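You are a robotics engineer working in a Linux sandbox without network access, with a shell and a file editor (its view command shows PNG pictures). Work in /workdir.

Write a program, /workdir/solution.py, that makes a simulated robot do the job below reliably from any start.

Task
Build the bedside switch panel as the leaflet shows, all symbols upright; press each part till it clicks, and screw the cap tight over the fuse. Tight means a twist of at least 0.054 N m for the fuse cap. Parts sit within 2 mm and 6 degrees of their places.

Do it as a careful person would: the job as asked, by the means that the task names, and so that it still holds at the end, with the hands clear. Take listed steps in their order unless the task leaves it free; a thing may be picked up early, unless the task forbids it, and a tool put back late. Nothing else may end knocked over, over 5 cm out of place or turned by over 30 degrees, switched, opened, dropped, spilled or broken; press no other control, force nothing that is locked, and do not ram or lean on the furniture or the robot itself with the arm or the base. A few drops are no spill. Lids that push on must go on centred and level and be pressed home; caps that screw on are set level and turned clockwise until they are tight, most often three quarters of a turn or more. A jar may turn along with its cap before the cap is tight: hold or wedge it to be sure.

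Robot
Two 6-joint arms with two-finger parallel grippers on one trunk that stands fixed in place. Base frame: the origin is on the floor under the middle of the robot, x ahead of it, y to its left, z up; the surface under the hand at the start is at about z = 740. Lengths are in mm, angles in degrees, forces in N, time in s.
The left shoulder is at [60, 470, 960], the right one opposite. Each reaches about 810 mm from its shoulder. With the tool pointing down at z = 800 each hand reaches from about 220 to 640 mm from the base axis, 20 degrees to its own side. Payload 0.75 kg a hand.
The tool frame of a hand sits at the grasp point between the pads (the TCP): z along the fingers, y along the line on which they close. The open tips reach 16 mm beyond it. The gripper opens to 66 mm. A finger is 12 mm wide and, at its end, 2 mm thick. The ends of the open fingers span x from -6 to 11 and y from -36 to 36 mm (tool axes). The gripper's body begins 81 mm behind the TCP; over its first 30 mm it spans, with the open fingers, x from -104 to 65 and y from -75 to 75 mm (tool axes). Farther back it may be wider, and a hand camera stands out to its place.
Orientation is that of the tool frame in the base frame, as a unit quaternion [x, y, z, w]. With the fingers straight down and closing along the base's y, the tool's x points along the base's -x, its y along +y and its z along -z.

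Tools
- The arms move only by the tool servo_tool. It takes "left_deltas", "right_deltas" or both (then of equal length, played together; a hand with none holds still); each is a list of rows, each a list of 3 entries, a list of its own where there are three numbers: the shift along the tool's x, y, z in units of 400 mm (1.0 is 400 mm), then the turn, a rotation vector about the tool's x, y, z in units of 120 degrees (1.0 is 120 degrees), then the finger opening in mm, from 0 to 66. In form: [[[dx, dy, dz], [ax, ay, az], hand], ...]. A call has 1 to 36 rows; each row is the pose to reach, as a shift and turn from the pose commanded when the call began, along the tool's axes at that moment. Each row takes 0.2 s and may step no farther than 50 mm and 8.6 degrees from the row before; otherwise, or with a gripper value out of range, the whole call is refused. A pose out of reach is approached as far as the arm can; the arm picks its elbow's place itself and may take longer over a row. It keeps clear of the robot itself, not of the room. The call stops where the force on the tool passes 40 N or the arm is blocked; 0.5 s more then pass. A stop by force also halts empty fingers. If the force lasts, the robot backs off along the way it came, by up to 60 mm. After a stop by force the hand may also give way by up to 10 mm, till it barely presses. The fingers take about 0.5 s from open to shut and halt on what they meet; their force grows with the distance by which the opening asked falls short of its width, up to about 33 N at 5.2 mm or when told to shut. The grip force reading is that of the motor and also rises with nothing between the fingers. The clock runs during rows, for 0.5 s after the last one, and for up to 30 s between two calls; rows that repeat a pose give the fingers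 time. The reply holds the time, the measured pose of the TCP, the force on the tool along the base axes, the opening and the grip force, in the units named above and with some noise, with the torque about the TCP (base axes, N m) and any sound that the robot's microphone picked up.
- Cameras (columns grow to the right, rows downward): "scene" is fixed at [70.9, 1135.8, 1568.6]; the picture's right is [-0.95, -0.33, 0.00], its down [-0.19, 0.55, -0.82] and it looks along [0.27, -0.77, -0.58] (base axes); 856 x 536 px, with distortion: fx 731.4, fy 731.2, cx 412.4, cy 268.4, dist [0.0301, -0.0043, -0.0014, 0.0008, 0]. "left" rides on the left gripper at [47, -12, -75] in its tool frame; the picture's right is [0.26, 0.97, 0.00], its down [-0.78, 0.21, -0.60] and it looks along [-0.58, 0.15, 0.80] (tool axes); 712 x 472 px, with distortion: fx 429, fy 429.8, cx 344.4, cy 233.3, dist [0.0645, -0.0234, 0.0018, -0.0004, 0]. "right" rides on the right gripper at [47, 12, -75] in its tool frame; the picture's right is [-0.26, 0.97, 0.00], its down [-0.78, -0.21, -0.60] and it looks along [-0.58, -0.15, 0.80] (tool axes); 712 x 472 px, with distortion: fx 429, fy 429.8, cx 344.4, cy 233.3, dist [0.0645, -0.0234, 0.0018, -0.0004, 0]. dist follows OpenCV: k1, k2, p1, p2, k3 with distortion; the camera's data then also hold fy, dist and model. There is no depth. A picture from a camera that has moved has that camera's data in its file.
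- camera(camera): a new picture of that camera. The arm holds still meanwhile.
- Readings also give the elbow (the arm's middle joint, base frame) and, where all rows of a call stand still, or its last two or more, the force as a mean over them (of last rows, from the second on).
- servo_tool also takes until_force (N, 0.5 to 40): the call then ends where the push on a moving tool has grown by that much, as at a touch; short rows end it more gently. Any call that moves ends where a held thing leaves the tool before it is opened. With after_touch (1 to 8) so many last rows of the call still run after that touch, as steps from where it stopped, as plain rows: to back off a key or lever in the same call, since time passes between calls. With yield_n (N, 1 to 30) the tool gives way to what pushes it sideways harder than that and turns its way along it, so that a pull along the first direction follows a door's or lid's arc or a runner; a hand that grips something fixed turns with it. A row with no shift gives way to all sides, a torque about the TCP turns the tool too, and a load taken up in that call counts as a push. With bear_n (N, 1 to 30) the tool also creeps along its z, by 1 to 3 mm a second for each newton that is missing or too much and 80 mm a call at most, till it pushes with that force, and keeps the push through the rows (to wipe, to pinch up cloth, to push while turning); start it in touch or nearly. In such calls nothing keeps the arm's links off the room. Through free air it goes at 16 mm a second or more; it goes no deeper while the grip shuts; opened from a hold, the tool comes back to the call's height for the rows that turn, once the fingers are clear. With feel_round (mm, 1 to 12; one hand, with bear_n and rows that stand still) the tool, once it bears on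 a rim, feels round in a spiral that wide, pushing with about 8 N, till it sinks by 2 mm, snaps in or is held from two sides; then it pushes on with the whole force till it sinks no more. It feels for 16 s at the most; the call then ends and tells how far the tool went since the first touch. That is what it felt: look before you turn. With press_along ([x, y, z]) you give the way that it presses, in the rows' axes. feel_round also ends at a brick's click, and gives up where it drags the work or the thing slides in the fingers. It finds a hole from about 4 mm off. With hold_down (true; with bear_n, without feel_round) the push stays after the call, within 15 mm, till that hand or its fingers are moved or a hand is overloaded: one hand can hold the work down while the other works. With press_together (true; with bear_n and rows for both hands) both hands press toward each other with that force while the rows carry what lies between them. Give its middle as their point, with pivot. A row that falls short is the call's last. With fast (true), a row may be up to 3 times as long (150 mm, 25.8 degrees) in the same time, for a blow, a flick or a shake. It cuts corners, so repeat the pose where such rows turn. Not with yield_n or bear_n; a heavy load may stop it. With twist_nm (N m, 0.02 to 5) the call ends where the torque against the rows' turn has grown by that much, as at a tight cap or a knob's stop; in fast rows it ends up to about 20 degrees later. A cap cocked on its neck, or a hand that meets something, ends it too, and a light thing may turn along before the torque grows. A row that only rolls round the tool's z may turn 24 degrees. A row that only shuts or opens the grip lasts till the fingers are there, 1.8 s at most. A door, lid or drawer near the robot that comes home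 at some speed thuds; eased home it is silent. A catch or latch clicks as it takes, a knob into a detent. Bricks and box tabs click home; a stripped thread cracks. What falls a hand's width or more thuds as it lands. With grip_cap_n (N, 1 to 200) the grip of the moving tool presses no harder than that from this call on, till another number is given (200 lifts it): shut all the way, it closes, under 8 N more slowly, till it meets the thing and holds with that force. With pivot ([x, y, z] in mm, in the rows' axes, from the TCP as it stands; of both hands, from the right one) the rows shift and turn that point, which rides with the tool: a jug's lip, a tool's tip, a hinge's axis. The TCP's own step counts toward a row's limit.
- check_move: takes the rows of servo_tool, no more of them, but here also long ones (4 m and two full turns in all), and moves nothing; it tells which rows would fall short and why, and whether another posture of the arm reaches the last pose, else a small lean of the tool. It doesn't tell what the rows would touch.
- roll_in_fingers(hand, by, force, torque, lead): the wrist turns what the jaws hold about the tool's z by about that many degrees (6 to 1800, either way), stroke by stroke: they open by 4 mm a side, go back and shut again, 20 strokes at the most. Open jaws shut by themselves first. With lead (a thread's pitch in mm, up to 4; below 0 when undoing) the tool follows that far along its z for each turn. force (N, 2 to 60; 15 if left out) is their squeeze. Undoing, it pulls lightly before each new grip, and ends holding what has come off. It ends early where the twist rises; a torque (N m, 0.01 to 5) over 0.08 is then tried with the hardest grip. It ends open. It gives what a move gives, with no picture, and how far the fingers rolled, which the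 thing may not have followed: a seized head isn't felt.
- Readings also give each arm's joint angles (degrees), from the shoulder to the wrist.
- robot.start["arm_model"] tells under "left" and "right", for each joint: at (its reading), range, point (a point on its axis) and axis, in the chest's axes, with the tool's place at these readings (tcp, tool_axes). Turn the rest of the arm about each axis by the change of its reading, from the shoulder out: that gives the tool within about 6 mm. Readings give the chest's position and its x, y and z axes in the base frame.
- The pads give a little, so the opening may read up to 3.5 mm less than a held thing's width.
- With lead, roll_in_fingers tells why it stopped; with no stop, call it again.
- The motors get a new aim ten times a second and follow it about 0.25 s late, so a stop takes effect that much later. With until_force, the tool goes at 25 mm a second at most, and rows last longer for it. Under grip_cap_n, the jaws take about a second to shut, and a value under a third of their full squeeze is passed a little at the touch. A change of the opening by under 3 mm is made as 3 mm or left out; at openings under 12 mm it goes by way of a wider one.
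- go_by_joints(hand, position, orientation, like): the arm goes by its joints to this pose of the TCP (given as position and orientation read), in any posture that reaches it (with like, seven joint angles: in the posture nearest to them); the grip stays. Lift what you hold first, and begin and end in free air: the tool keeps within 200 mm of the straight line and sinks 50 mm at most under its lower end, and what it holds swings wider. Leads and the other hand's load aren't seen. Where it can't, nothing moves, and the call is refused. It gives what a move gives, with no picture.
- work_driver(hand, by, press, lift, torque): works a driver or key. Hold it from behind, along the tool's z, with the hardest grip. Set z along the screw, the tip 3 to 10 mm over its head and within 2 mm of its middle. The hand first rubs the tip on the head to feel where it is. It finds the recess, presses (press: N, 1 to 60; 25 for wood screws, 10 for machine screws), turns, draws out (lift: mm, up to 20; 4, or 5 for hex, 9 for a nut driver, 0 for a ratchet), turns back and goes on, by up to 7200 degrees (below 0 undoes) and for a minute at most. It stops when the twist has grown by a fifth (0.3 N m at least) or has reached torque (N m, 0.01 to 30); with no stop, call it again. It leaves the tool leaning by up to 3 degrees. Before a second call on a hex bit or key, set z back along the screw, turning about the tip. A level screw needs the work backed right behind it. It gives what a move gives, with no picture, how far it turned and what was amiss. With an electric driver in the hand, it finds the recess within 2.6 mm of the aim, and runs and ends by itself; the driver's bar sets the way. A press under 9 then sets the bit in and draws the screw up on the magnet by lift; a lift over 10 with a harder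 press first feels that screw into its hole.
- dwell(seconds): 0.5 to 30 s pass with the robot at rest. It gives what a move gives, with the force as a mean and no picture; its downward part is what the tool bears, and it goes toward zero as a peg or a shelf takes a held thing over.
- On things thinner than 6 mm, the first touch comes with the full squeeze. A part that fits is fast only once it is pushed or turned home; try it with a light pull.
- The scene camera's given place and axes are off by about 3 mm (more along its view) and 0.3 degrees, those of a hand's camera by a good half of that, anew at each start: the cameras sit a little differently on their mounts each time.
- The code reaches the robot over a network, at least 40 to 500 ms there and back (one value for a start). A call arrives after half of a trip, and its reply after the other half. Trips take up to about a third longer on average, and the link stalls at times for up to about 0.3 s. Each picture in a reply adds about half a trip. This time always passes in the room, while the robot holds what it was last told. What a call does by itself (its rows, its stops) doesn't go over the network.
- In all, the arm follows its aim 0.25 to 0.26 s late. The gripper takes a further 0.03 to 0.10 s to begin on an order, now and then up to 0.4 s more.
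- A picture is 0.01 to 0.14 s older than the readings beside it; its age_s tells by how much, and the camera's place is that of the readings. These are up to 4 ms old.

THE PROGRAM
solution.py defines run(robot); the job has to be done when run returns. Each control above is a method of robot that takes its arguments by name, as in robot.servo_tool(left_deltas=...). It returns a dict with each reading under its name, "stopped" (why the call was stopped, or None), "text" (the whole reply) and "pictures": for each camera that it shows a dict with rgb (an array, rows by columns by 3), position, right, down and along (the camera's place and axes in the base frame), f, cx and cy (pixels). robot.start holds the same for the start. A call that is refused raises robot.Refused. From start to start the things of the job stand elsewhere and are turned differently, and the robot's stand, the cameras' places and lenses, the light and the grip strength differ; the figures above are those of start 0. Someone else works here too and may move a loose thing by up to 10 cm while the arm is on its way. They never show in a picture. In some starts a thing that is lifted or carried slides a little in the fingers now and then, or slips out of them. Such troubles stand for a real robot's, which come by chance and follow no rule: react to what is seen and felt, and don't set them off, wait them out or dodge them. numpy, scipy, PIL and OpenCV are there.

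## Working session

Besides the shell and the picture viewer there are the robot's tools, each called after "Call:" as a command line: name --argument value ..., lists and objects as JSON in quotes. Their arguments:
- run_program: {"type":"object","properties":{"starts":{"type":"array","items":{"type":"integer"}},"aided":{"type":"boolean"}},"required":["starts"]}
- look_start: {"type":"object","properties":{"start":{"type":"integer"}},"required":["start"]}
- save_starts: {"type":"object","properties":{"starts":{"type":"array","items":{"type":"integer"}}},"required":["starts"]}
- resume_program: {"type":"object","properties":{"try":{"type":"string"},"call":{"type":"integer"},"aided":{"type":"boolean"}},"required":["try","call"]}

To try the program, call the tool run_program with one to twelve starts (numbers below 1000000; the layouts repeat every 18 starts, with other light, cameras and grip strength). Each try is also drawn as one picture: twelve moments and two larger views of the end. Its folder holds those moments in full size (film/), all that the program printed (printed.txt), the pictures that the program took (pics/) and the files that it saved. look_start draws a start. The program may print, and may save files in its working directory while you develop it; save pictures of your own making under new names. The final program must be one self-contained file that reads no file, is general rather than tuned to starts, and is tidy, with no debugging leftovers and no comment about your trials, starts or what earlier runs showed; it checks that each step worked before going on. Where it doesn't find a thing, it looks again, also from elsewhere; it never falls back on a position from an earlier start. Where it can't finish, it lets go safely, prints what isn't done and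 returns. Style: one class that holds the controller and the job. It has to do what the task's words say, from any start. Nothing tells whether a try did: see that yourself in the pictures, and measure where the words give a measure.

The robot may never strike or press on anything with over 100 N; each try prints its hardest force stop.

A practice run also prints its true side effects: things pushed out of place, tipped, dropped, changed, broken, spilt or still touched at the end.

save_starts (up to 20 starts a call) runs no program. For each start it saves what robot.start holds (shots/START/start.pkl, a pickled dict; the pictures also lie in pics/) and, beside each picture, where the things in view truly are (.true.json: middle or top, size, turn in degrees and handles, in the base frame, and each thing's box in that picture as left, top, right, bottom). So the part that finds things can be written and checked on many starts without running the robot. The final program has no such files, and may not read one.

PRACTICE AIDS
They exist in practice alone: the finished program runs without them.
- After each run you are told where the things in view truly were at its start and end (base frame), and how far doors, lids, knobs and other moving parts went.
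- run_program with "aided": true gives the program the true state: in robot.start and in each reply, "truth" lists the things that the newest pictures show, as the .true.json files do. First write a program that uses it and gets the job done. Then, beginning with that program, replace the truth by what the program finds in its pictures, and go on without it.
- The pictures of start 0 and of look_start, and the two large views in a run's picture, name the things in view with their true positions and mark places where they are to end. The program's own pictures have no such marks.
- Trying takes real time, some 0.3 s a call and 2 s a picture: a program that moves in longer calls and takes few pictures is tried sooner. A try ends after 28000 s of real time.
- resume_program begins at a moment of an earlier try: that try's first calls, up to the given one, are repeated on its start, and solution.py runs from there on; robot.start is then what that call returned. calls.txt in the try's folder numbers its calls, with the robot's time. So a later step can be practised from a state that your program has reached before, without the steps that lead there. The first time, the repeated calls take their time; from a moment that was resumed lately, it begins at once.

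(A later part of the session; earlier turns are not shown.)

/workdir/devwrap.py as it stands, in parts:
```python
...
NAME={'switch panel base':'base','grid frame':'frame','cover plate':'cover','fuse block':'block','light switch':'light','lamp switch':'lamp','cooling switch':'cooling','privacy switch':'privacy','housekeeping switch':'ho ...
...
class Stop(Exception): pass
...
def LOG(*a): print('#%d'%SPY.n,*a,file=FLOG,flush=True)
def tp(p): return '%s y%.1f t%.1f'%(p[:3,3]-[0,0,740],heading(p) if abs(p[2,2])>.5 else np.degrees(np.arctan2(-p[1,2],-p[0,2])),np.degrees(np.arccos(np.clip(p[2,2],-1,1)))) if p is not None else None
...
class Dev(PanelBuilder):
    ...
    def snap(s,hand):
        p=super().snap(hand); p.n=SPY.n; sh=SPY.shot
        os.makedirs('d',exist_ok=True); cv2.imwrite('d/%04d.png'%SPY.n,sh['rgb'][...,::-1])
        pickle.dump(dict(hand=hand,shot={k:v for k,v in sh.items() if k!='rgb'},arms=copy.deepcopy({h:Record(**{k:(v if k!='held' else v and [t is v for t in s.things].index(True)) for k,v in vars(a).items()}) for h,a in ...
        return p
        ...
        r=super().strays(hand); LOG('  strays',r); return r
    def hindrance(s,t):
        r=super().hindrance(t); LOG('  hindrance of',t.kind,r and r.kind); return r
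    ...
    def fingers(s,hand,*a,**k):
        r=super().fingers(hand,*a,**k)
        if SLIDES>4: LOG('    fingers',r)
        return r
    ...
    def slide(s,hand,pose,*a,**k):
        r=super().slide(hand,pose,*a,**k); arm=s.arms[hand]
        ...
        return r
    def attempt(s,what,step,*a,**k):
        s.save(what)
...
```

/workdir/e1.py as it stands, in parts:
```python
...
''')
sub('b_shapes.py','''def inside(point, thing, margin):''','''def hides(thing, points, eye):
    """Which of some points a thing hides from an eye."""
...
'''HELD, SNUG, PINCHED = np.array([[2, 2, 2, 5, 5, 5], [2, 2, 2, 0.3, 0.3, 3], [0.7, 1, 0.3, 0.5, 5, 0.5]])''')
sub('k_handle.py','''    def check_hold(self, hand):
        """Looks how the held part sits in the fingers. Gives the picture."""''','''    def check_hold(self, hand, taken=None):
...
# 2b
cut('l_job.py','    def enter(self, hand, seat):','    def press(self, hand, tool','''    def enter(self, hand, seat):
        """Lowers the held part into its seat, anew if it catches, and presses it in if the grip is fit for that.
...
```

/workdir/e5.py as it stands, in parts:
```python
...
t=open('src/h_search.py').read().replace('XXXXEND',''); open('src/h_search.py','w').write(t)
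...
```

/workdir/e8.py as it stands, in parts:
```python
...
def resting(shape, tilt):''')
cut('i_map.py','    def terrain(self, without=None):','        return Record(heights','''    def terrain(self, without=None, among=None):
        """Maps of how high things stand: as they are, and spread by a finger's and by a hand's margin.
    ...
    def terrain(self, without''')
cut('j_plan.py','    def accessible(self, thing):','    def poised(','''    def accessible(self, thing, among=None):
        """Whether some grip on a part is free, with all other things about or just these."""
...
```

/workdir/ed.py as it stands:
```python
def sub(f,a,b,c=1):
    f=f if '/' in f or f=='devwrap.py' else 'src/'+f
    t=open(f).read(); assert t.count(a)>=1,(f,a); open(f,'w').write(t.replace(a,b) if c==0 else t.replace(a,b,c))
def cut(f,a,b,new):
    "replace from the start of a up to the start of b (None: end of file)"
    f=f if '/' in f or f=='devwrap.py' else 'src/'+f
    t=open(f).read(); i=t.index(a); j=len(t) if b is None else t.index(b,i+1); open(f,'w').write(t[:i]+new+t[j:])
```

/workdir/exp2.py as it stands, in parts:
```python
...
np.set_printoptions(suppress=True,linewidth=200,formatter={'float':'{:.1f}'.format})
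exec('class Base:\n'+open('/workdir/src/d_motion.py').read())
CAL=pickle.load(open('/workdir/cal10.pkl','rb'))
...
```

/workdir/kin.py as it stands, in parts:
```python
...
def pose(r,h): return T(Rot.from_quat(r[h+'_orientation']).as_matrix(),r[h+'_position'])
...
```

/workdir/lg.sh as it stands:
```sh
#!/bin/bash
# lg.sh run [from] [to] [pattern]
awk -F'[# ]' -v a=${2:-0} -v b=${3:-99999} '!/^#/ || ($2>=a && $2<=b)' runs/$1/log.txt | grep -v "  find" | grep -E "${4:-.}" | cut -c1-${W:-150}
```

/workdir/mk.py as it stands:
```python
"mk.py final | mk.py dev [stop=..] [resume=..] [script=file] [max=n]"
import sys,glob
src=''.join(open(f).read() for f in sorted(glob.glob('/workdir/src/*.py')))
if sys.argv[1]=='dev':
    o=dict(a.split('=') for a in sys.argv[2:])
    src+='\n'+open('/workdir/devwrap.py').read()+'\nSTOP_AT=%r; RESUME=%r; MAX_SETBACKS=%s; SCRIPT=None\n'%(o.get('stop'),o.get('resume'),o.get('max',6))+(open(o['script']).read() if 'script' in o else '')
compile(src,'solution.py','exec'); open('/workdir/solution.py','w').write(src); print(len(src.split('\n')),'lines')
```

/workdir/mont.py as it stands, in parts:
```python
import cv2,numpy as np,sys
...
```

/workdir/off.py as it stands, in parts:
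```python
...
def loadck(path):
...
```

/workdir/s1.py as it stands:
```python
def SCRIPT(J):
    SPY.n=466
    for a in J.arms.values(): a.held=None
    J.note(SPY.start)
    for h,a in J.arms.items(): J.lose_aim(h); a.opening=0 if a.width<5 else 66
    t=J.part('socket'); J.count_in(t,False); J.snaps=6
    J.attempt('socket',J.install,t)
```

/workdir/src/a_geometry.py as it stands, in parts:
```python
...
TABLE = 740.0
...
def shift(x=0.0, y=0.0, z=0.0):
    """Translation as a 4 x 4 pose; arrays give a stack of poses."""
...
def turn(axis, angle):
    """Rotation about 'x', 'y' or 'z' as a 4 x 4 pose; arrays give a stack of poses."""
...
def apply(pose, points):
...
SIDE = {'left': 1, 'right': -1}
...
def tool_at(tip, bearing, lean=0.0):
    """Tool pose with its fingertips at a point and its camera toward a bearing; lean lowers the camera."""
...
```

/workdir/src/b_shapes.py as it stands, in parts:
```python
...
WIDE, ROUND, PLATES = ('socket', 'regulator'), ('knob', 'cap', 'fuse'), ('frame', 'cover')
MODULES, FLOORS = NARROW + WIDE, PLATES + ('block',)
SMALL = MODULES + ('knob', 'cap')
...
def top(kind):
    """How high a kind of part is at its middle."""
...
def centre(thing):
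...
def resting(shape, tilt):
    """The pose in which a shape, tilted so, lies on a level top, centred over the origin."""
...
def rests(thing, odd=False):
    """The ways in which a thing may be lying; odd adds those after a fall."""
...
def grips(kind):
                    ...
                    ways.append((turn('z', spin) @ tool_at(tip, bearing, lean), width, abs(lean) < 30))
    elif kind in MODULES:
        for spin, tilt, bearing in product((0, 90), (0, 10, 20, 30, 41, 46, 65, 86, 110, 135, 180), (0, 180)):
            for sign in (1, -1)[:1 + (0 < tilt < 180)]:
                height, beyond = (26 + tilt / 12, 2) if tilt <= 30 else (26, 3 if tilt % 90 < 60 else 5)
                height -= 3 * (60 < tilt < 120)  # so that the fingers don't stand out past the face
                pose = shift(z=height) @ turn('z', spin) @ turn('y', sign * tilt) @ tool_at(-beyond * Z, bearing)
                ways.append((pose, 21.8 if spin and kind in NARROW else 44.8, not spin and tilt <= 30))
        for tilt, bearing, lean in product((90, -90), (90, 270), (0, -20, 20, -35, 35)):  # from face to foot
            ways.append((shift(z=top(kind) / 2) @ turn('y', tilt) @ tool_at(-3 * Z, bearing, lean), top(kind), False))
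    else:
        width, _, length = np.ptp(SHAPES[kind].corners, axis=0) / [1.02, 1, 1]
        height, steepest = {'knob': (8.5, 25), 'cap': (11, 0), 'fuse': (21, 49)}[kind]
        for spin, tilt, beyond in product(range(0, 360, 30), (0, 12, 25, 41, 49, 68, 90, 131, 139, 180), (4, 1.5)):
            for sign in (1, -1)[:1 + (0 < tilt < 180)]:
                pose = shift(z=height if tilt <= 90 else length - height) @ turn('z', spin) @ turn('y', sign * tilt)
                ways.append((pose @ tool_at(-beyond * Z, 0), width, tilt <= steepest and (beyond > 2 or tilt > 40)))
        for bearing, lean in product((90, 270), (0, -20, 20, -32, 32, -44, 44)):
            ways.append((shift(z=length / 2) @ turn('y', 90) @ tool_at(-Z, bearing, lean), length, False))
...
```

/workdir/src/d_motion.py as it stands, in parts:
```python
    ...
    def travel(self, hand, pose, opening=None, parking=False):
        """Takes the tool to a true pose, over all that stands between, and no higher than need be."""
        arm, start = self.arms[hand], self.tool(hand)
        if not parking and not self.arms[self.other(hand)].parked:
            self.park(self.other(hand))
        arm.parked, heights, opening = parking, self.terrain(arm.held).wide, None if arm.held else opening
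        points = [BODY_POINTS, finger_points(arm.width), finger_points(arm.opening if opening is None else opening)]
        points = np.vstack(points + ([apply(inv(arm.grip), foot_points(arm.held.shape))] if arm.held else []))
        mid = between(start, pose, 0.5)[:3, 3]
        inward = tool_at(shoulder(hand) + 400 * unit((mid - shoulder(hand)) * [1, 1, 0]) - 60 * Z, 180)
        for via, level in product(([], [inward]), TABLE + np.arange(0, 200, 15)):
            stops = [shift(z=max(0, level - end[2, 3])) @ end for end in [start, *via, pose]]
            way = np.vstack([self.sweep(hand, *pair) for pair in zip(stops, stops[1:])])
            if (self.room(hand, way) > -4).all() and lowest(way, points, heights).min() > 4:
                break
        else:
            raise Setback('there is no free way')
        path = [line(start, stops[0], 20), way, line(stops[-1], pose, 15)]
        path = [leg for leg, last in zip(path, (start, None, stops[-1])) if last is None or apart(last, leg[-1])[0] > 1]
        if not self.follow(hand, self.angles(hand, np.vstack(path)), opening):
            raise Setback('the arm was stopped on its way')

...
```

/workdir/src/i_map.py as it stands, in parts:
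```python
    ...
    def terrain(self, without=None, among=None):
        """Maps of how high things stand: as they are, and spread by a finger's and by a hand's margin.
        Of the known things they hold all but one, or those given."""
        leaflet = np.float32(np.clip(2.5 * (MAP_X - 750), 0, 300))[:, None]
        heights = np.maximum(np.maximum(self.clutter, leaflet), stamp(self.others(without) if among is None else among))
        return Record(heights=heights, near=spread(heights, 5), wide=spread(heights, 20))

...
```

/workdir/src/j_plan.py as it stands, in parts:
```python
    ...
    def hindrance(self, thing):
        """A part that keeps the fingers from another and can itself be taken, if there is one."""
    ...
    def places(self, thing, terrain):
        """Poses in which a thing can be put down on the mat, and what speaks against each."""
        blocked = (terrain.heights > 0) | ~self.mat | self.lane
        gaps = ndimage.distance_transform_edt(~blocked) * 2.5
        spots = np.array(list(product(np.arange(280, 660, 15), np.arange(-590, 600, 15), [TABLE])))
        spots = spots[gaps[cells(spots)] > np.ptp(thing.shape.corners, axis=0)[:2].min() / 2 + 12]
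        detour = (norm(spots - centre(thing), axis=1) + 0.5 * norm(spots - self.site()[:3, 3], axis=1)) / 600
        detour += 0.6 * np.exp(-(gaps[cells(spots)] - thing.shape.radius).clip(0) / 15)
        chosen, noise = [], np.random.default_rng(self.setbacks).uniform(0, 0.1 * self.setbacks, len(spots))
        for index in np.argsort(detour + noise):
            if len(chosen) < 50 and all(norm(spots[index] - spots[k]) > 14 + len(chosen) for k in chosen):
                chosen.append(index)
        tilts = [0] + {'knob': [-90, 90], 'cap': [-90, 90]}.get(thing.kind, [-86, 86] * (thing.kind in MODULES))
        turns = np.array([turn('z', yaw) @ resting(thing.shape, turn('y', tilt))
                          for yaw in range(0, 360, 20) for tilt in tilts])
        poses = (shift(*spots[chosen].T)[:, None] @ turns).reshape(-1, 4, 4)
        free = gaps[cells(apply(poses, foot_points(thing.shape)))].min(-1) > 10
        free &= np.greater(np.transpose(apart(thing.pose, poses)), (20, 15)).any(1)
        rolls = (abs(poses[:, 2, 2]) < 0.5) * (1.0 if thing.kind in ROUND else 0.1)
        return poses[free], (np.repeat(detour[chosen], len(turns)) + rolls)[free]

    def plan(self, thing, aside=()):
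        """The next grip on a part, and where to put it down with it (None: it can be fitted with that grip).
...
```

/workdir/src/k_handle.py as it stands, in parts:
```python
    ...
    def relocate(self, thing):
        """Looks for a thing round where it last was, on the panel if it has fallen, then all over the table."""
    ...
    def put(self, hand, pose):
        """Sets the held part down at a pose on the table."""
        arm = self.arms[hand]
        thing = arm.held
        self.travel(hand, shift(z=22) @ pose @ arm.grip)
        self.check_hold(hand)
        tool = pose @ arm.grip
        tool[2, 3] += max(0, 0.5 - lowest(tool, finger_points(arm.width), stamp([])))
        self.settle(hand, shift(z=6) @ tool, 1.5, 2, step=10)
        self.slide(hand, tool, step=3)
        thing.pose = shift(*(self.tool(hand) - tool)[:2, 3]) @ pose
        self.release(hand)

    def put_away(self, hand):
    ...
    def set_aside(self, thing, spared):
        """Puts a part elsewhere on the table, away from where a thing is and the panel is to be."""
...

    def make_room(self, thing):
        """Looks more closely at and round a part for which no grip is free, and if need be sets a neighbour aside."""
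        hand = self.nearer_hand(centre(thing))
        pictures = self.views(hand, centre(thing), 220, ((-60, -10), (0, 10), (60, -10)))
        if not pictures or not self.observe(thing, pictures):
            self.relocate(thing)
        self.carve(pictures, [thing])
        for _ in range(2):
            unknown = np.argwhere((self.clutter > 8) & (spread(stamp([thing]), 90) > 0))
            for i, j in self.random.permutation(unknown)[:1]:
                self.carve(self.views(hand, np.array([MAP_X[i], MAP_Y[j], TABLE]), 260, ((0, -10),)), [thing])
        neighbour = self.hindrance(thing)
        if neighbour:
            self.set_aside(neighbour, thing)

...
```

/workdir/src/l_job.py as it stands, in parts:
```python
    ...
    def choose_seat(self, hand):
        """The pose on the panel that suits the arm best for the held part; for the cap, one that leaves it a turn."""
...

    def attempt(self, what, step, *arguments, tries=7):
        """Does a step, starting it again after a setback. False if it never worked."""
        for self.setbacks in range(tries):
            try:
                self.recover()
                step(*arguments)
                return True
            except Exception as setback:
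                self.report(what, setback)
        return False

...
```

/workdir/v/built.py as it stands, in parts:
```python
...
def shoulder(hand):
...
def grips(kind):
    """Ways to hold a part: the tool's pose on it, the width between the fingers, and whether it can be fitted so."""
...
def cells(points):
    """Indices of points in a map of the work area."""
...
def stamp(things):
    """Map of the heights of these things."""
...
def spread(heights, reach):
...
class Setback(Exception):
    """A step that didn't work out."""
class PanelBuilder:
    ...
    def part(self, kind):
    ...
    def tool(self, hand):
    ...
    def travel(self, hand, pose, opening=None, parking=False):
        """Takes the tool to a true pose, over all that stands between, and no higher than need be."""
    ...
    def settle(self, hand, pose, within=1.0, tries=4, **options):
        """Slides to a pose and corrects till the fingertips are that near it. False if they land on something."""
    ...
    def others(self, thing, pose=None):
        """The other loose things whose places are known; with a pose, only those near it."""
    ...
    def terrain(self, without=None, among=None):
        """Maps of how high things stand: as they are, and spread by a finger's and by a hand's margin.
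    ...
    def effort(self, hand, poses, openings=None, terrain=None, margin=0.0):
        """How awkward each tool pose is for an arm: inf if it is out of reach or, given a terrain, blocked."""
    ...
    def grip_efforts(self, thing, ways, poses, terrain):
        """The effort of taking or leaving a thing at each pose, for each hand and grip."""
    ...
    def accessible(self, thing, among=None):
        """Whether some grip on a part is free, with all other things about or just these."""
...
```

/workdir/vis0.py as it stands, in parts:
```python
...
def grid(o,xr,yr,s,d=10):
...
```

```bash
cd /workdir; python3 sm.py 078; grep FINAL runs/078*/log.txt; python3 cov.py
```

```text
078_start49:  surve@0 base@75[STOP@83][!it slipped out of the finger@83]++++ frame@164 inser@171(22) light@189++ inser@223(27p) light@251 inser@259(21) lamp@276++ inser@312(32p) cooli@340++ inser@375(28) regul@393 inser@400[STOP@401][!it slipped out of the finger@401]+ inser@416(18p) socke@448 inser@455(25) charg@473+ inser@493(24p) priva@521++ inser@555(25) house@573+ inser@596(26) holde@613++ inser@645(30) cover@661 inser@670(21p) fuse@698 inser@707 cap@720 inser@729 turn@738 knob@868 inser@874(23) clear@889 end@892 end@892 ['real 1786 sim 1566']
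078_start52:  surve@0 base@75++++ frame@164 inser@172(26) light@186++ inser@218(29p) light@245++ inser@277(33p) lamp@303++ inser@335(27p) cooli@361[gone cooli@363]+ inser@390() regul@407 inser@416(25) socke@433 inser@439() charg@457+ inser@478(31p) priva@506++ inser@545(23) house@561+ inser@579(20) holde@594++ inser@628(26p) cover@652 inser@659(29p) fuse@687 inser@695 cap@712 inser@719 turn@728[STOP@729] knob@866[gone knob@868]+ inser@898(26) clear@912 end@915 end@915 ['real 1949 sim 1653']
078_start53:  surve@0 base@75+++++++ frame@217 inser@225(31p) light@259 inser@265(18) light@279++ inser@310[STOP@333](-0p) lamp@334+ inser@353(26) cooli@369+ inser@390(32) regul@410 inser@417(18) socke@434 inser@448(33p) charg@474++ inser@507(20) priva@524+ inser@545(32p) house@571+ inser@590(18) holde@604+ inser@622(23) cover@637 inser@646(29p) fuse@673 inser@679 cap@692 inser@701 turn@710 knob@844 inser@851(15) clear@864 end@867 end@867 ['real 1627 sim 1327']
078_start54:  surve@0 base@75++++ frame@171 inser@180(29p) light@212++ inser@246(25) light@260+ inser@285(24) lamp@301++ inser@333() cooli@348+ inser@367(24p) regul@395 inser@403(25) socke@420 inser@427[STOP@428][!it slipped out of the finger@428]+[!there is no way to take it@438]+[!there is no way to take it@444]+[!there is no way to take it@450]+[!there is no way to take it@456]+[!there is no way to take it@462]+[!there is no way to take it@468] end@477 end@477 ['real 982 sim 829']
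runs/078_start49/log.txt:#892 FINAL [] 0.91
runs/078_start52/log.txt:#915 FINAL [] 0.86
runs/078_start53/log.txt:#867 FINAL [] 0.90
runs/078_start54/log.txt:#477 FINAL ['socket [47.1 99.6 -30.0] 125', 'charger [70.6 -382.8 -41.0] 127', 'privacy [98.0 401.5 -43.0] -174', 'housekeeping [-5.7 -321.1 -43.0] 35', 'holder [10.7 256.3 -43.6] -5', 'cover [238.0 -251.0 -53.4] -175', 'fuse [105.7 -217.7 -55.1] 6', 'cap [-34.3 -140.7 -68.8] 19', 'knob [81.9 -327.6 -69.1] -92'] 0.85
slide | raise Setback('that is out of reach')
travel | raise Setback('there is no free way')
travel | raise Setback('the arm was stopped on its way')
sweep | return goal[None] * np.nan
look | return None
look | picture.mask *= 1 - self.covered(picture, [arm.held])
calibrate_by | raise Setback('the big parts are not to be seen')
room | room = np.minimum(room, np.nan_to_num(abs(q - barred).max(-1), nan=99) - 7)
hindrance | elif self.accessible(other):
hindrance | return other
observe | return False
track_down | return self.find(thing, pictures, region) and self.inspect(thing)
track_down | thing.pose = None
track_down | return False
find_aloft | pictures += self.views(hand, middle, 300, turns) if near else []
find_aloft | region = square(middle, 100 + thing.shape.radius / 2)
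find_aloft | poses = [pose for _, pose in self.search(thing, pictures, region, odd=True, aloft=True)[:12]]
find_aloft | poses += [guess @ shift(z=z) @ turn(axis, tilt) for z, axis, tilt in product((8, 16), 'xy', (-12, 12
find_aloft | return []
relocate | return
relocate | if thing.fallen and self.find_aloft(thing, self.nearer_hand(centre(self.panel)), self.panel.pose @ t
relocate | return
relocate | for skew in (25, -25):
relocate | pictures = self.survey('left', skew) + self.survey('right', skew)
relocate | if thing.kind in MODULES:
relocate | self.share_out(pictures)
relocate | if thing.pose is not None and self.inspect(thing) and thing.pose is not None \
relocate | return
relocate | thing.pose = None
relocate | raise Setback('it is nowhere to be seen')
take_stock | for thing in self.things:
take_stock | if thing.kind in SMALL:
take_stock | thing.pose, thing.known, thing.checked = None, False, False
take_stock | for thing in (self.panel, self.part('frame'), self.part('cover')):
take_stock | if not self.observe(thing, pictures):
take_stock | self.relocate(thing)
take_stock | self.find(self.part('fuse'), pictures, AREA)
take_stock | self.share_out(pictures)
take_stock | for kind in ('knob', 'cap'):
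take_stock | self.find(self.part(kind), pictures, AREA)
take_stock | self.carve(pictures)
take | self.relocate(thing)
take | self.relocate(thing)
take | raise Setback('it could not be made out')
take | self.release(hand, plan.width + 15)
take | arm.missed.append(tool)
take | thing.checked = False
take | raise Setback('the fingers missed it')
put_away | arm = self.arms[hand]
put_away | terrain = self.terrain(arm.held)
put_away | poses, drawback = self.places(arm.held, terrain)
put_away | ways = Record(poses=arm.grip[None], widths=np.array([arm.width]))
put_away | cost = self.grip_efforts(arm.held, ways, poses, terrain)[list(SIDE).index(hand), :, 0] + drawback
put_away | below = shift(z=-lowest(arm.held.pose, foot_points(arm.held.shape), terrain.heights)) @ arm.held.pos
put_away | self.put(hand, poses[cost.argmin()] if np.isfinite(cost).any() else below)
unload | self.set_aside(other, thing)
make_room | self.relocate(thing)
make_room | self.carve(self.views(hand, np.array([MAP_X[i], MAP_Y[j], TABLE]), 260, ((0, -10),)), [thing])
make_room | self.set_aside(neighbour, thing)
plan_drag | raise Setback('no hand reaches the base')
clear_lane | doubts -= 1
clear_lane | self.take_stock(self.survey(plan.hand) + self.survey(self.other(plan.hand)))
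plan_free_drag | self.blocked = None if self.accessible(thing) else thing
plan_free_drag | if self.setbacks < 4 or not self.blocked:
plan_free_drag | raise Setback(f'the {thing.kind} lies in its way')
bring_base | self.relocate(thing)
bring_base | self.relocate(self.panel)
bring_base | raise Setback('it does not come to its place')
bring_base | raise Setback('the pictures of it do not agree')
bring_base | if self.setbacks < 8 and self.accessible(thing):
bring_base | self.set_aside(thing, self.panel)
see_panel | self.panel.checked = False
see_panel | raise Setback('the panel is not as it was')
choose_seat | raise Setback('its seat is out of reach')
enter | self.slide(hand, shift(z=hover - self.miss(hand, aim)[2]) @ self.tool(hand), step=10)
enter | raise Setback('it does not go in')
point_at | raise Setback('that is out of reach')
press_on | self.wiggle(hand, shift(z=5) @ tool, 5, across)
press_home | return False
square_up | break
square_up | if aside.max() > 15:
square_up | break
square_up | k = np.argmax(aside + [0.7, 0, 0])
square_up | way = -self.seen[:3, :3] @ (off[k] * [1, 1, 0])
square_up | finger, tool = self.point_at(hand, at[k])
square_up | self.slide(finger, tool, step=3, push=-3 * Z)
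square_up | tool = shift(*way + 2.5 * (not sunk) * unit(way)) @ self.tool(finger)
square_up | self.slide(finger, tool, step=0.6, push=4 * (unit(way) - Z))
square_up | self.slide(finger, shift(z=35) @ self.tool(finger), step=15)
square_up | raise Setback('it lies askew')
secure | fitted = [part for part in self.parts if part.fitted]
secure | for thing in fitted[-1:] + fitted[:1] + fitted[-2:0:-1]:
secure | above = [part for part in fitted if norm(part.seat[:2, 3] - thing.seat[:2, 3]) < 1][-1]
secure | if self.loose() > 0 and above.kind != 'fuse':
secure | self.press_home(self.nearer_hand((self.panel.pose @ thing.seat)[:3, 3]), above, 2)
take_cap_anew | cap.fallen, cap.checked = True, False
take_cap_anew | self.release(hand, 66)
take_cap_anew | raise Setback('it is not on its neck')
turn_cap | return most
screw | self.slide(hand, shift(z=-45) @ self.tool(hand), 34, step=6)
screw | self.turn_cap(hand, self.take_cap_anew(hand, -1), -1, angle % 1500 + 30)
screw | arm.held, arm.hold, arm.grip = cap, arm.width, inv(shift(z=4) @ cap.pose) @ self.tool(hand)
screw | raise Setback('it does not take the thread')
check_fuse | fuse.fallen, fuse.checked = True, False
check_fuse | raise Setback('it is not in its holder')
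finish | self.count_in(thing, False)
finish | raise Setback('it does not go down')
install | return
install | self.bring_base()
install | return self.finish(thing, self.nearer_hand(centre(thing)))
install | raise Setback('no grip leads to its seat')
prepare | raise Setback(f'the {thing.kind} is not to be seen')
prepare | raise Setback('the pictures do not agree')
report | print(f'{what}: {setback}')
recover | self.relocate(self.panel)
recover | self.moored = self.part('frame').fitted  # a bare base is pulled back
recover | self.put_away(hand)
retire | self.park('right')
retire | print('The panel does not look as it should.')
run | self.attempt('pressing what is loose', self.secure, tries=2)
run | print('A part has not clicked home.')
run | PanelBuilder(robot).run()
```

```bash
cd /workdir; W=190 ./lg.sh 078_start54 420 452; python3 show.py 078_start54 434 436 440 444; ls runs/078_start54/*.pkl | tr '\n' ' '
```

```text
#420 ==== socket real 870 sim 709
#420   plan socket left lean 0 q [24.0 20.0 123.0 -2.0 36.0 126.0] -> None 0.0s
#423   observe socket True 0.95/118 [371.6 338.5 -0.0] y100.2 t0.0 known moved 0.7 0.2 | true socket d=[-2.4 -0.5 -0.6] y100 t0 z740.0
#427 ==== insert socket real 879 sim 723
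#428    STOPPED stopped in row 17 (left hand): the held thing left the tool; the commanded pose is now the measured one
#428 !! SETBACK <run_path>.Setback: it slipped out of the fingers
#438   observe socket True 0.65/255 [381.5 224.0 20.9] y118.3 t86.0  moved 0.1 0.0 | true socket d=[-3.2 0.4 -0.0] y29 t83 z737.0
#438 ==== take socket real 902 sim 745
#438 !! SETBACK <run_path>.Setback: there is no way to take it
#444   observe socket True 0.66/476 [381.3 223.6 20.9] y118.9 t86.0  moved 0.4 0.6 | true socket d=[-3.3 0.2 -0.0] y29 t83 z737.0
#444   hindrance of socket None
#444 ==== take socket real 914 sim 757
#444 !! SETBACK <run_path>.Setback: there is no way to take it
#450   observe socket True 0.65/474 [381.4 223.7 20.9] y118.7 t86.0  moved 0.1 0.2 | true socket d=[-3.2 0.2 -0.0] y29 t83 z737.0
#450   hindrance of socket None
#450 ==== take socket real 927 sim 770
#450 !! SETBACK <run_path>.Setback: there is no way to take it
runs/078_start54/ck_0.pkl runs/078_start54/ck_105.pkl runs/078_start54/ck_120.pkl runs/078_start54/ck_138.pkl runs/078_start54/ck_171.pkl runs/078_start54/ck_180.pkl runs/078_start54/ck_212.pkl runs/078_start54/ck_225.pkl runs/078_start54/ck_239.pkl runs/078_start54/ck_246.pkl runs/078_start54/ck_260.pkl runs/078_start54/ck_275.pkl runs/078_start54/ck_285.pkl runs/078_start54/ck_301.pkl runs/078_start54/ck_314.pkl runs/078_start54/ck_328.pkl runs/078_start54/ck_333.pkl runs/078_start54/ck_348.pkl runs/078_start54/ck_361.pkl runs/078_start54/ck_367.pkl runs/078_start54/ck_395.pkl runs/078_start54/ck_403.pkl runs/078_start54/ck_420.pkl runs/078_start54/ck_427.pkl runs/078_start54/ck_438.pkl runs/078_start54/ck_444.pkl runs/078_start54/ck_450.pkl runs/078_start54/ck_456.pkl runs/078_start54/ck_462.pkl runs/078_start54/ck_468.pkl runs/078_start54/ck_477.pkl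 runs/078_start54/ck_75.pkl runs/078_start54/ck_90.pkl runs/078_start54/cov.pkl 
```

View /workdir/v/m.png

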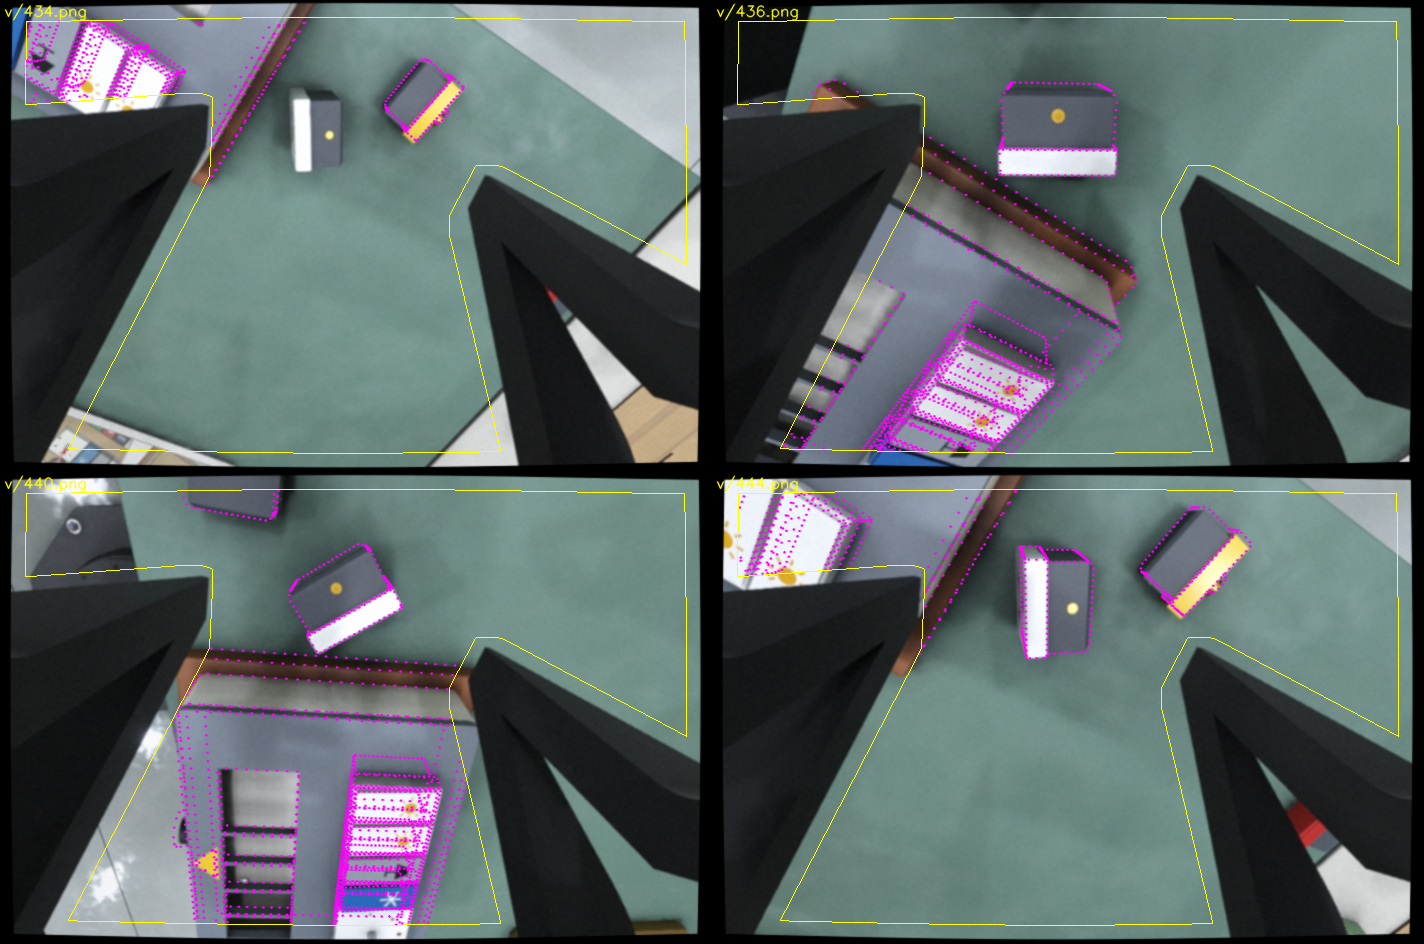

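```bash
cd /workdir && cat an35.py; cat > an46.py <<'E'
from off import *
J=loadck('078_start54/ck_444.pkl'); t=J.part('socket'); print(t.pose,t.known,J.accessible(t))
w=grips('socket'); e=J.grip_efforts(t,w,t.pose[None],J.terrain(t))[:,0]
for h,i in zip(*np.nonzero(np.isfinite(e))): print(h,i,w.poses[i][:3,2],w.poses[i][:3,1],e[h,i])
E
python3 an46.py
```

```text
from off import *
import sys
J=loadck(sys.argv[1]); t=[p for p in J.parts if p.kind==sys.argv[2] and not p.fitted][0]
print([(t.kind,None if t.pose is None else centre(t).round().astype(int).tolist()) for t in J.things if not t.fitted])
ways=grips(t.kind)
for name,among in (('all',None),('fixtures',[x for x in J.fixtures() if x is not t]),('none',[])):
    e=J.grip_efforts(t,ways,facing_up(t)[None],J.terrain(t,among))[:,0]; print(name,[(int(s),int(k),float(round(e[s,k],2))) for s,k in zip(*np.nonzero(np.isfinite(e)))])
h=J.fitting_efforts(t,ways,J.panel.pose); print([(int(s),int(k),float(round(h[s,k],2))) for s,k in zip(*np.nonzero(np.isfinite(h)))])
cv2.imwrite('v/map.png',mapim(J,t))
[[  0.88  -0.03   0.48 381.31]
 [  0.48   0.06  -0.87 223.62]
 [ -0.     1.     0.07 760.88]
 [  0.     0.     0.     1.  ]] False True
0 66 [ 0.   -1.   -0.07] [1. 0. 0.] 1.2127128073253672
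0 68 [-0.   -1.   -0.07] [-1.  0. -0.] 2.3239388432557506
0 70 [ 0.   -0.94  0.34] [ 1.  0. -0.] 2.237236403599213
0 72 [-0.   -0.94  0.34] [-1.  0. -0.] 2.1915977700984124
0 74 [ 0.   -0.71  0.71] [ 1.  0. -0.] 2.922533469418257
```

```bash
cd /workdir && cat > e2.py <<'E'
from ed import *
sub('j_plan.py','''        tilts = [0] + {'knob': [-90, 90], 'cap': [-90, 90]}.get(thing.kind, [-86, 86] * (thing.kind in MODULES))
        turns = np.array([turn('z', yaw) @ resting(thing.shape, turn('y', tilt))
                          for yaw in range(0, 360, 20) for tilt in tilts])
''','''        side, up = 90 if thing.kind in ROUND else 86, thing.pose[2, :3]
        tilts = [np.eye(4)] if thing.kind in PLATES else list(turn('y', np.array([0, -side, side])))
        if up[2] < -0.7 or abs(up[1]) > 0.7:  # on its face or on its end, it may have to be moved as it lies
            tilts.append(turn('x', 180 if up[2] < -0.7 else side * np.sign(up[1])))
        turns = np.array([turn('z', yaw) @ resting(thing.shape, tilt) for yaw in range(0, 360, 20) for tilt in tilts])
''')
sub('j_plan.py','''        rolls = (abs(poses[:, 2, 2]) < 0.5) * (1.0 if thing.kind in ROUND else 0.1)
''','''        rolls = (abs(poses[:, 2, 2]) < 0.5) * {'knob': 1, 'cap': 1, 'fuse': -2}.get(thing.kind, 0.1)
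        rolls = rolls + 2 * (thing.kind == 'fuse')  # on end it would topple
''')
sub('j_plan.py','''        rolls = (abs(poses[:, 2, 2]) < 0.5) * {'knob': 1, 'cap': 1, 'fuse': -2}.get(thing.kind, 0.1)
        rolls = rolls + 2 * (thing.kind == 'fuse')  # on end it would topple
        return poses[free], (np.repeat(detour[chosen], len(turns)) + rolls)[free]
''','''        lying = abs(poses[:, 2, 2]) < 0.5
        unsteady = 2 * ~lying if thing.kind == 'fuse' else lying * (1 if thing.kind in ROUND else 0.1)
        return poses[free], (np.repeat(detour[chosen], len(turns)) + unsteady)[free]
''')
sub('b_shapes.py','''        for tilt, bearing, lean in product((90, -90), (90, 270), (0, -20, 20, -35, 35)):  # from face to foot
            ways.append((shift(z=top(kind) / 2) @ turn('y', tilt) @ tool_at(-3 * Z, bearing, lean), top(kind), False))
''','''        for spin, bearing, lean in product(range(0, 360, 90), (90, 270), (0, -20, 20, -35, 35)):  # from face to foot
            pose = shift(z=top(kind) / 2) @ turn('z', spin) @ turn('y', 90)
            ways.append((pose @ tool_at((8 if spin % 180 or kind in WIDE else -3) * Z, bearing, lean), top(kind), False))
''')
sub('k_handle.py','''        thing.pose = shift(*(self.tool(hand) - tool)[:2, 3]) @ pose
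''','''        thing.pose = shift(*(self.tool(hand) - tool)[:2, 3]) @ pose
        thing.fallen |= thing.kind == 'fuse'  # it is out of its block
''')
sub('k_handle.py','''    def make_room(self, thing):
        """Looks more closely at and round a part for which no grip is free, and if need be sets a neighbour aside."""''',
'''    def plan_nudge(self, thing):
        """A hand, and the ends of a stroke with which its shut fingers push a part out into the open."""
        terrain, corners = self.terrain(thing), apply(thing.pose, thing.shape.corners)
        blocked = (terrain.heights > corners[:, 2].min() - TABLE + 3) | ~self.mat
        gaps = 2.5 * (ndimage.distance_transform_edt(~blocked) - ndimage.distance_transform_edt(blocked))
        middle = np.r_[centre(thing)[:2], corners[:, 2].min() + np.clip(0.25 * np.ptp(corners[:, 2]), 1.8, 9)]
        angles, offsets, bearings, leans = (grid.ravel() for grid in np.meshgrid(
            np.arange(0, 360, 15), (0, -0.4, 0.4), np.arange(0, 360, 30), (0, -20, 20, -35, 35)))
        ways, sides = np.moveaxis(turn('z', angles)[:, :3, :2], -1, 0)
        tips = middle + ways * (((corners - middle) @ ways.T).min(0) - 11)[:, None] \\
            + sides * (offsets * thing.shape.radius)[:, None] + (5 * np.sin(np.radians(abs(leans))))[:, None] * Z
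        strokes = np.array([shift(*(tips + way * ways).T) @ tool_at(0 * Z, bearings, leans) for way in (0, 25, 50)])
        near, far = (gaps[cells(corners + way * ways[:, None])].min(1) for way in (20, 42))
        cost = abs(offsets) - near.clip(max=0) / 2 - far.clip(max=40) / 6 + np.where(far > -2, 0, np.inf)
        cost = cost + [self.effort(hand, strokes, 0, terrain).max(0) + self.effort(hand, strokes[0], 0, self.terrain())
                       for hand in SIDE] + self.random.uniform(0, 0.5, (2, len(cost)))
        if not np.isfinite(cost.min()):
            raise Setback('there is no way to get at it')
        side, index = np.unravel_index(cost.argmin(), cost.shape)
        return list(SIDE)[side], strokes[0, index], strokes[-1, index]

    def nudge(self, thing):
        """Pushes a part that no grip reaches out into the open, and looks where it has gone."""
        hand, start, end = self.plan_nudge(thing)
        self.travel(hand, shift(z=45) @ start, 0)
        self.settle(hand, shift(z=14) @ start, 1.2, 3, step=10)
        if self.settle(hand, start, 1.0, 2, step=5):
            self.slide(hand, end, step=4, until_force=15)
            thing.pose, thing.fallen = shift(*0.8 * (self.tool(hand) - start)[:2, 3]) @ thing.pose, True
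        self.slide(hand, shift(z=50) @ self.tool(hand), step=15)
        self.relocate(thing)

    def make_room(self, thing):
        """Looks more closely at and round a part for which no grip is free; if need be, sets a neighbour aside or
        pushes the part itself."""''')
sub('k_handle.py','''            self.set_aside(neighbour, thing)

    def plan_drag''','''            self.set_aside(neighbour, thing)
        elif (thing.kind in SMALL or thing.kind == 'fuse' and thing.fallen) \\
                and (self.setbacks > 3 or not self.accessible(thing)):
            self.nudge(thing)

    def plan_drag''')
E
python3 e2.py; grep -n "def tool_at" -A12 src/a_geometry.py; awk 'length>120' src/*.py
cat > an47.py <<'E'
from off import *
import sys,re
rng=np.random.default_rng(int(sys.argv[1])); res={}
runs=['078_start49','078_start52','078_start53','076_start42','076_start47','076_start46']
for it in range(int(sys.argv[2])):
    run=rng.choice(runs); kind=rng.choice(['socket','regulator','cooling','holder','cap','knob','fuse'])
    n=re.findall(r'#(\d+) ==== insert '+kind,open(f'runs/{run}/log.txt').read())[0]
    J=loadck(f'{run}/ck_{n}.pkl'); t=J.part(kind); t.fallen=True; J.setbacks=1
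    for a in J.arms.values(): a.held=None
    R=rests(t,True); rest=R[rng.integers(len(R))] if kind!='fuse' else R[1]
    if kind=='knob' and abs(rest[2,2]-.82)<.05: rest=resting(t.shape,turn('x',180))
    while True:
        xy=rng.uniform(-1,1,2)*[165,140]; t.pose=J.panel.pose@shift(*xy)@turn('z',rng.uniform(0,360))@rest
        S=stamp([t])>0
        if not (stamp(J.others(t))[S]>0).any() and J.mat[S].all(): break
    t0=time.time()
    try: p=J.plan(t); r='plan'
    except Setback:
        if J.hindrance(t): r='hind'
        else:
            try: h,a,b=J.plan_nudge(t); r='nudge'; t.pose=shift(*0.8*(b-a)[:2,3])@t.pose
            except Setback: r='NONE'
            if r=='nudge':
                try: J.plan(t); r='nudge+plan'
                except Setback: pass
    res[r]=res.get(r,0)+1
    if r!='plan': print(run,kind,rest[2,:3].round(1),xy.round(),centre(t).round(),r,'%.1f'%(time.time()-t0),flush=True)
print(res)
E
python3 an47.py 1 70 > v/a.txt & python3 an47.py 2 70 > v/b.txt; wait; cat v/a.txt v/b.txt
```

```text
186:def tool_at(tip, bearing, lean=0.0):
187-    """Tool pose with its fingertips at a point and its camera toward a bearing; lean lowers the camera."""
188-    return shift(*np.moveaxis(np.asarray(tip, float), -1, 0)) @ turn('z', bearing) @ turn('x', 180) \
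189-        @ turn('y', -np.asarray(lean)) @ shift(z=-TIP)
190-
            ways.append((pose @ tool_at((8 if spin % 180 or kind in WIDE else -3) * Z, bearing, lean), top(kind), False))
076_start46 fuse [1. 0. 0.] [-156.   71.] [375. 253. 743.] nudge 14.2
076_start46 fuse [1. 0. 0.] [101. 130.] [506.  -5. 743.] nudge 14.0
078_start49 regulator [1.  0.  0.1] [ 32. 117.] [483. -10. 762.] NONE 2.5
078_start52 socket [ 0.  0. -1.] [-36. 133.] [507.  37. 755.] nudge 4.9
076_start47 cooling [1.  0.  0.1] [  86. -133.] [243. 215. 751.] nudge+plan 4.1
078_start52 fuse [1. 0. 0.] [ 25. 131.] [468.  -4. 743.] NONE 7.5
076_start46 fuse [1. 0. 0.] [-147.  -32.] [321. 274. 743.] nudge+plan 13.2
076_start47 cooling [0. 0. 1.] [-148.   92.] [539.  42. 757.] NONE 2.1
078_start53 fuse [1. 0. 0.] [-133.  -35.] [296. 245. 743.] nudge 11.9
078_start53 fuse [1. 0. 0.] [-45. 107.] [458. 117. 743.] NONE 6.2
078_start53 fuse [1. 0. 0.] [ 62. 102.] [443.  10. 743.] NONE 4.2
078_start52 knob [ 0.  0. -1.] [ 29. 109.] [442. -12. 748.] NONE 9.0
078_start52 fuse [1. 0. 0.] [ 26. 140.] [477.  -5. 743.] NONE 6.2
078_start49 fuse [1. 0. 0.] [106.  92.] [486. -71. 743.] nudge 14.6
076_start42 fuse [1. 0. 0.] [  7. 118.] [462. -10. 743.] NONE 6.7
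076_start47 holder [ 0.  0. -1.] [-150.  126.] [590.   2. 758.] nudge 4.6
076_start42 fuse [1. 0. 0.] [-160.  -55.] [310. 147. 743.] nudge+plan 12.3
076_start47 knob [1. 0. 0.] [-73. 135.] [514. -32. 752.] nudge+plan 11.4
{'plan': 52, 'nudge': 6, 'NONE': 8, 'nudge+plan': 4}
078_start52 socket [ 0.  0. -1.] [ 35. 131.] [495.  15. 755.] nudge 5.4
076_start42 cooling [1.  0.  0.1] [ 50. 126.] [502. -81. 751.] nudge 4.5
076_start42 holder [1.  0.  0.1] [ -4. 127.] [468.   2. 751.] NONE 2.4
076_start47 socket [ 0.  0. -1.] [101. 131.] [ 308. -117.  755.] nudge+plan 4.8
076_start42 cap [1. 0. 0.] [-41. 137.] [476.  39. 749.] NONE 6.3
076_start47 knob [0. 0. 1.] [131.  77.] [265. -33. 748.] NONE 6.1
078_start49 fuse [1. 0. 0.] [36. 98.] [457. -11. 743.] NONE 6.2
078_start52 knob [1. 0. 0.] [133. -29.] [ 280. -144.  752.] nudge+plan 11.5
078_start53 cap [0. 0. 1.] [ 12. 138.] [484.  58. 750.] NONE 7.5
078_start53 socket [ 0.  0. -1.] [145. -50.] [322. -80. 755.] nudge 3.6
078_start49 fuse [1. 0. 0.] [-121.   52.] [459. 148. 743.] nudge 9.8
078_start53 fuse [1. 0. 0.] [147.  25.] [394. -87. 743.] nudge 10.2
076_start47 fuse [1. 0. 0.] [  22. -114.] [268. 188. 743.] nudge 12.5
078_start52 fuse [1. 0. 0.] [ 60. -96.] [241. -30. 743.] NONE 7.0
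076_start42 knob [0. 0. 1.] [-16. 106.] [446.   7. 748.] NONE 6.6
076_start42 fuse [1. 0. 0.] [ -1. 112.] [455.  -3. 743.] NONE 6.2
{'plan': 54, 'nudge': 6, 'NONE': 8, 'nudge+plan': 2}
```

```bash
cd /workdir && cat > e3.py <<'E'
from ed import *
sub('b_shapes.py','''            pose = shift(z=top(kind) / 2) @ turn('z', spin) @ turn('y', 90)
            ways.append((pose @ tool_at((8 if spin % 180 or kind in WIDE else -3) * Z, bearing, lean), top(kind), False))
''','''            pose = shift(z=top(kind) / 2) @ turn('z', spin) @ turn('y', 90)
            beyond = -8 if spin % 180 or kind in WIDE else 3
            ways.append((pose @ tool_at(-beyond * Z, bearing, lean), top(kind), False))
''')
sub('i_map.py','''        """Maps of how high things stand: as they are, and spread by a finger's and by a hand's margin.
        Of the known things they hold all but one, or those given."""''','''        """Maps of how high things stand: as they are, and spread by a finger's and by a hand's margin, which shrinks
        after setbacks. Of the known things they hold all but one, or those given."""''')
sub('i_map.py','''wide=spread(heights, 20))''','''wide=spread(heights, 20 if self.setbacks < 2 else 9))''')
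sub('d_motion.py','''        arm.parked, heights, opening = parking, self.terrain(arm.held).wide, None if arm.held else opening
''','''        arm.parked, opening = parking, None if arm.held else opening
        heights = spread(self.terrain(arm.held).heights, 20)
''')
cut('k_handle.py','    def plan_nudge(','    def nudge(','''    def plan_nudge(self, thing):
        """A hand, and the ends of a stroke with which its shut fingers push a part out into the open."""
        terrain, corners = self.terrain(thing), apply(thing.pose, thing.shape.corners)
        foot, height = corners[:, 2].min(), np.ptp(corners[:, 2])
        blocked = (terrain.heights > foot - TABLE + 3) | ~self.mat
        gaps = 2.5 * (ndimage.distance_transform_edt(~blocked) - ndimage.distance_transform_edt(blocked))
        angles, offsets, levels, bearings, leans = (grid.ravel() for grid in np.meshgrid(
            np.arange(0, 360, 15), (0, -0.4, 0.4), (0.3, 0.6), np.arange(0, 360, 30), (0, -15, 15, -30, 30, -45, 45)))
        ways, sides = np.moveaxis(turn('z', angles)[:, :3, :2], -1, 0)
        middle = np.r_[centre(thing)[:2], foot]
        tips = middle + ways * (((corners - middle) @ ways.T).min(0) - 11)[:, None]
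        tips += np.outer(levels * height + 6 * np.sin(np.radians(abs(leans))), Z) \\
            + thing.shape.radius * offsets[:, None] * sides
        strokes = np.array([shift(*(tips + way * ways).T) @ tool_at(0 * Z, bearings, leans) for way in (0, 25, 50)])
        near, far = (gaps[cells(corners + way * ways[:, None])].min(1) for way in (20, 42))
        cost = abs(offsets) + levels - near.clip(max=0) / 2 - far.clip(max=40) / 6 + np.where(far > -2, 0, np.inf)
        cost = cost + [self.effort(hand, strokes, 0, terrain).max(0) + self.effort(hand, strokes[0], 0, self.terrain())
                       for hand in SIDE] + self.random.uniform(0, 0.5, (2, len(cost)))
        if not np.isfinite(cost.min()):
            raise Setback('there is no way to get at it')
        side, index = np.unravel_index(cost.argmin(), cost.shape)
        return list(SIDE)[side], strokes[0, index], strokes[-1, index]

''')
E
python3 e3.py; awk 'length>120' src/*.py; sed -i 's/J.setbacks=1/J.setbacks=2/' an47.py
python3 an47.py 1 70 > v/a.txt & python3 an47.py 2 70 > v/b.txt; wait; cat v/a.txt v/b.txt
```

```text
076_start46 fuse [1. 0. 0.] [101. 130.] [506. -26. 743.] nudge 13.8
078_start49 regulator [1.  0.  0.1] [ 32. 117.] [518.  10. 762.] nudge+plan 5.0
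078_start52 socket [ 0.  0. -1.] [-36. 133.] [507.  37. 755.] nudge 4.6
076_start47 cooling [1.  0.  0.1] [  86. -133.] [254. 214. 751.] nudge+plan 4.7
078_start52 fuse [1. 0. 0.] [ 25. 131.] [468.  -4. 743.] NONE 7.1
076_start46 fuse [1. 0. 0.] [-147.  -32.] [283. 264. 743.] nudge+plan 13.1
078_start53 fuse [1. 0. 0.] [-133.  -35.] [296. 245. 743.] nudge+plan 13.5
078_start53 fuse [1. 0. 0.] [-45. 107.] [478.  82. 743.] nudge 12.9
078_start53 fuse [1. 0. 0.] [ 62. 102.] [443.  10. 743.] NONE 8.1
078_start52 fuse [1. 0. 0.] [ 26. 140.] [477. -45. 743.] nudge 14.9
078_start49 fuse [1. 0. 0.] [106.  92.] [486. -71. 743.] nudge 15.4
076_start42 fuse [1. 0. 0.] [  7. 118.] [462. -10. 743.] NONE 8.8
076_start47 holder [ 0.  0. -1.] [-150.  126.] [586.  -7. 758.] nudge 6.5
076_start42 fuse [1. 0. 0.] [-160.  -55.] [312. 137. 743.] nudge+plan 15.9
{'plan': 56, 'nudge': 6, 'nudge+plan': 5, 'NONE': 3}
078_start52 socket [ 0.  0. -1.] [ 35. 131.] [507. -14. 755.] nudge 6.3
076_start42 cooling [1.  0.  0.1] [ 50. 126.] [502. -24. 751.] nudge+plan 3.2
076_start42 holder [1.  0.  0.1] [ -4. 127.] [479. -37. 751.] nudge+plan 4.8
076_start42 cap [1. 0. 0.] [-41. 137.] [510.  19. 749.] nudge+plan 13.0
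078_start49 fuse [1. 0. 0.] [36. 98.] [457. -11. 743.] NONE 7.6
078_start49 fuse [1. 0. 0.] [-121.   52.] [454. 168. 743.] nudge+plan 15.2
078_start53 fuse [1. 0. 0.] [147.  25.] [394. -87. 743.] nudge+plan 15.9
076_start47 fuse [1. 0. 0.] [  22. -114.] [268. 188. 743.] nudge+plan 15.3
078_start52 fuse [1. 0. 0.] [ 60. -96.] [241. -30. 743.] NONE 8.6
076_start42 knob [0. 0. 1.] [-16. 106.] [446.   7. 748.] NONE 8.7
076_start42 fuse [1. 0. 0.] [ -1. 112.] [455.  -3. 743.] NONE 8.2
{'plan': 59, 'nudge': 1, 'nudge+plan': 6, 'NONE': 4}
```

```bash
cd /workdir && python3 - <<'E'
from ed import *
sub('k_handle.py','''        cost = cost + [self.effort(hand, strokes, 0, terrain).max(0) + self.effort(hand, strokes[0], 0, self.terrain())
                       for hand in SIDE] + self.random.uniform(0, 0.5, (2, len(cost)))
''','''        cost += np.min([norm(middle + 42 * ways - shoulder(hand), axis=1) for hand in SIDE], 0) / 25
        cost = cost + [self.effort(hand, strokes, 0, terrain).max(0) + self.effort(hand, strokes[0], 0, self.terrain())
                       for hand in SIDE] + self.random.uniform(0, 0.5, (2, len(cost)))
''')
sub('l_job.py','def attempt(self, what, step, *arguments, tries=7):','def attempt(self, what, step, *arguments, tries=10):')
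s=open('devwrap.py').read()
s=s.replace('''    def hindrance(s,t):''','''    def plan_nudge(s,t):
        r=super().plan_nudge(t); LOG('  nudge',t.kind,r[0],tp(r[1]),tp(r[2])); return r
    def hindrance(s,t):''')
open('devwrap.py','w').write(s)
E
cat > sdrop.py <<'E'
REAL=Dev.insert
def dropping(s,t,h):
    xy,z=s.drop; a=s.arms[h]; seat=s.choose_seat(h).copy(); seat[:3,3]=[*xy,z]
    s.travel(h,s.panel.pose@seat@a.grip); t.pose=s.tool(h)@inv(a.grip); a.held=None; t.fallen,t.checked=True,False
    s.fingers(h,66); s.fingers(h,66); s.snap(h); LOG('#### DROPPED',t.kind,s.drop,[x for x in SPY.truth if NAME.get(x['name'])==t.kind])
def drops(J,kind,L):
    t=[p for p in J.parts if p.kind==kind and not p.fitted][0]; Dev.insert=dropping
    for J.drop in L:
        J.nset=0
        if not J.attempt(kind,J.install,t,tries=6): LOG('#### FAILED'); raise Stop()
    Dev.insert=REAL; J.nset=0
    if not J.attempt(kind,J.install,t,tries=6): LOG('#### FAILED'); raise Stop()
E
cp sdrop.py s1.py; cat >> s1.py <<'E'
def SCRIPT(J):
    J.setbacks=2; J.attempt('nudge',J.nudge,J.part('socket'),tries=1)
    drops(J,'socket',[((-45,-35),82),((20,0),90),((-70,40),95)])
    drops(J,'charger',[((-11,-35),85),((40,-20),90),((0,35),100)])
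E
python3 mk.py dev resume=078_start54/ck_444.pkl script=s1.py max=14
```

```text
2298 lines
```

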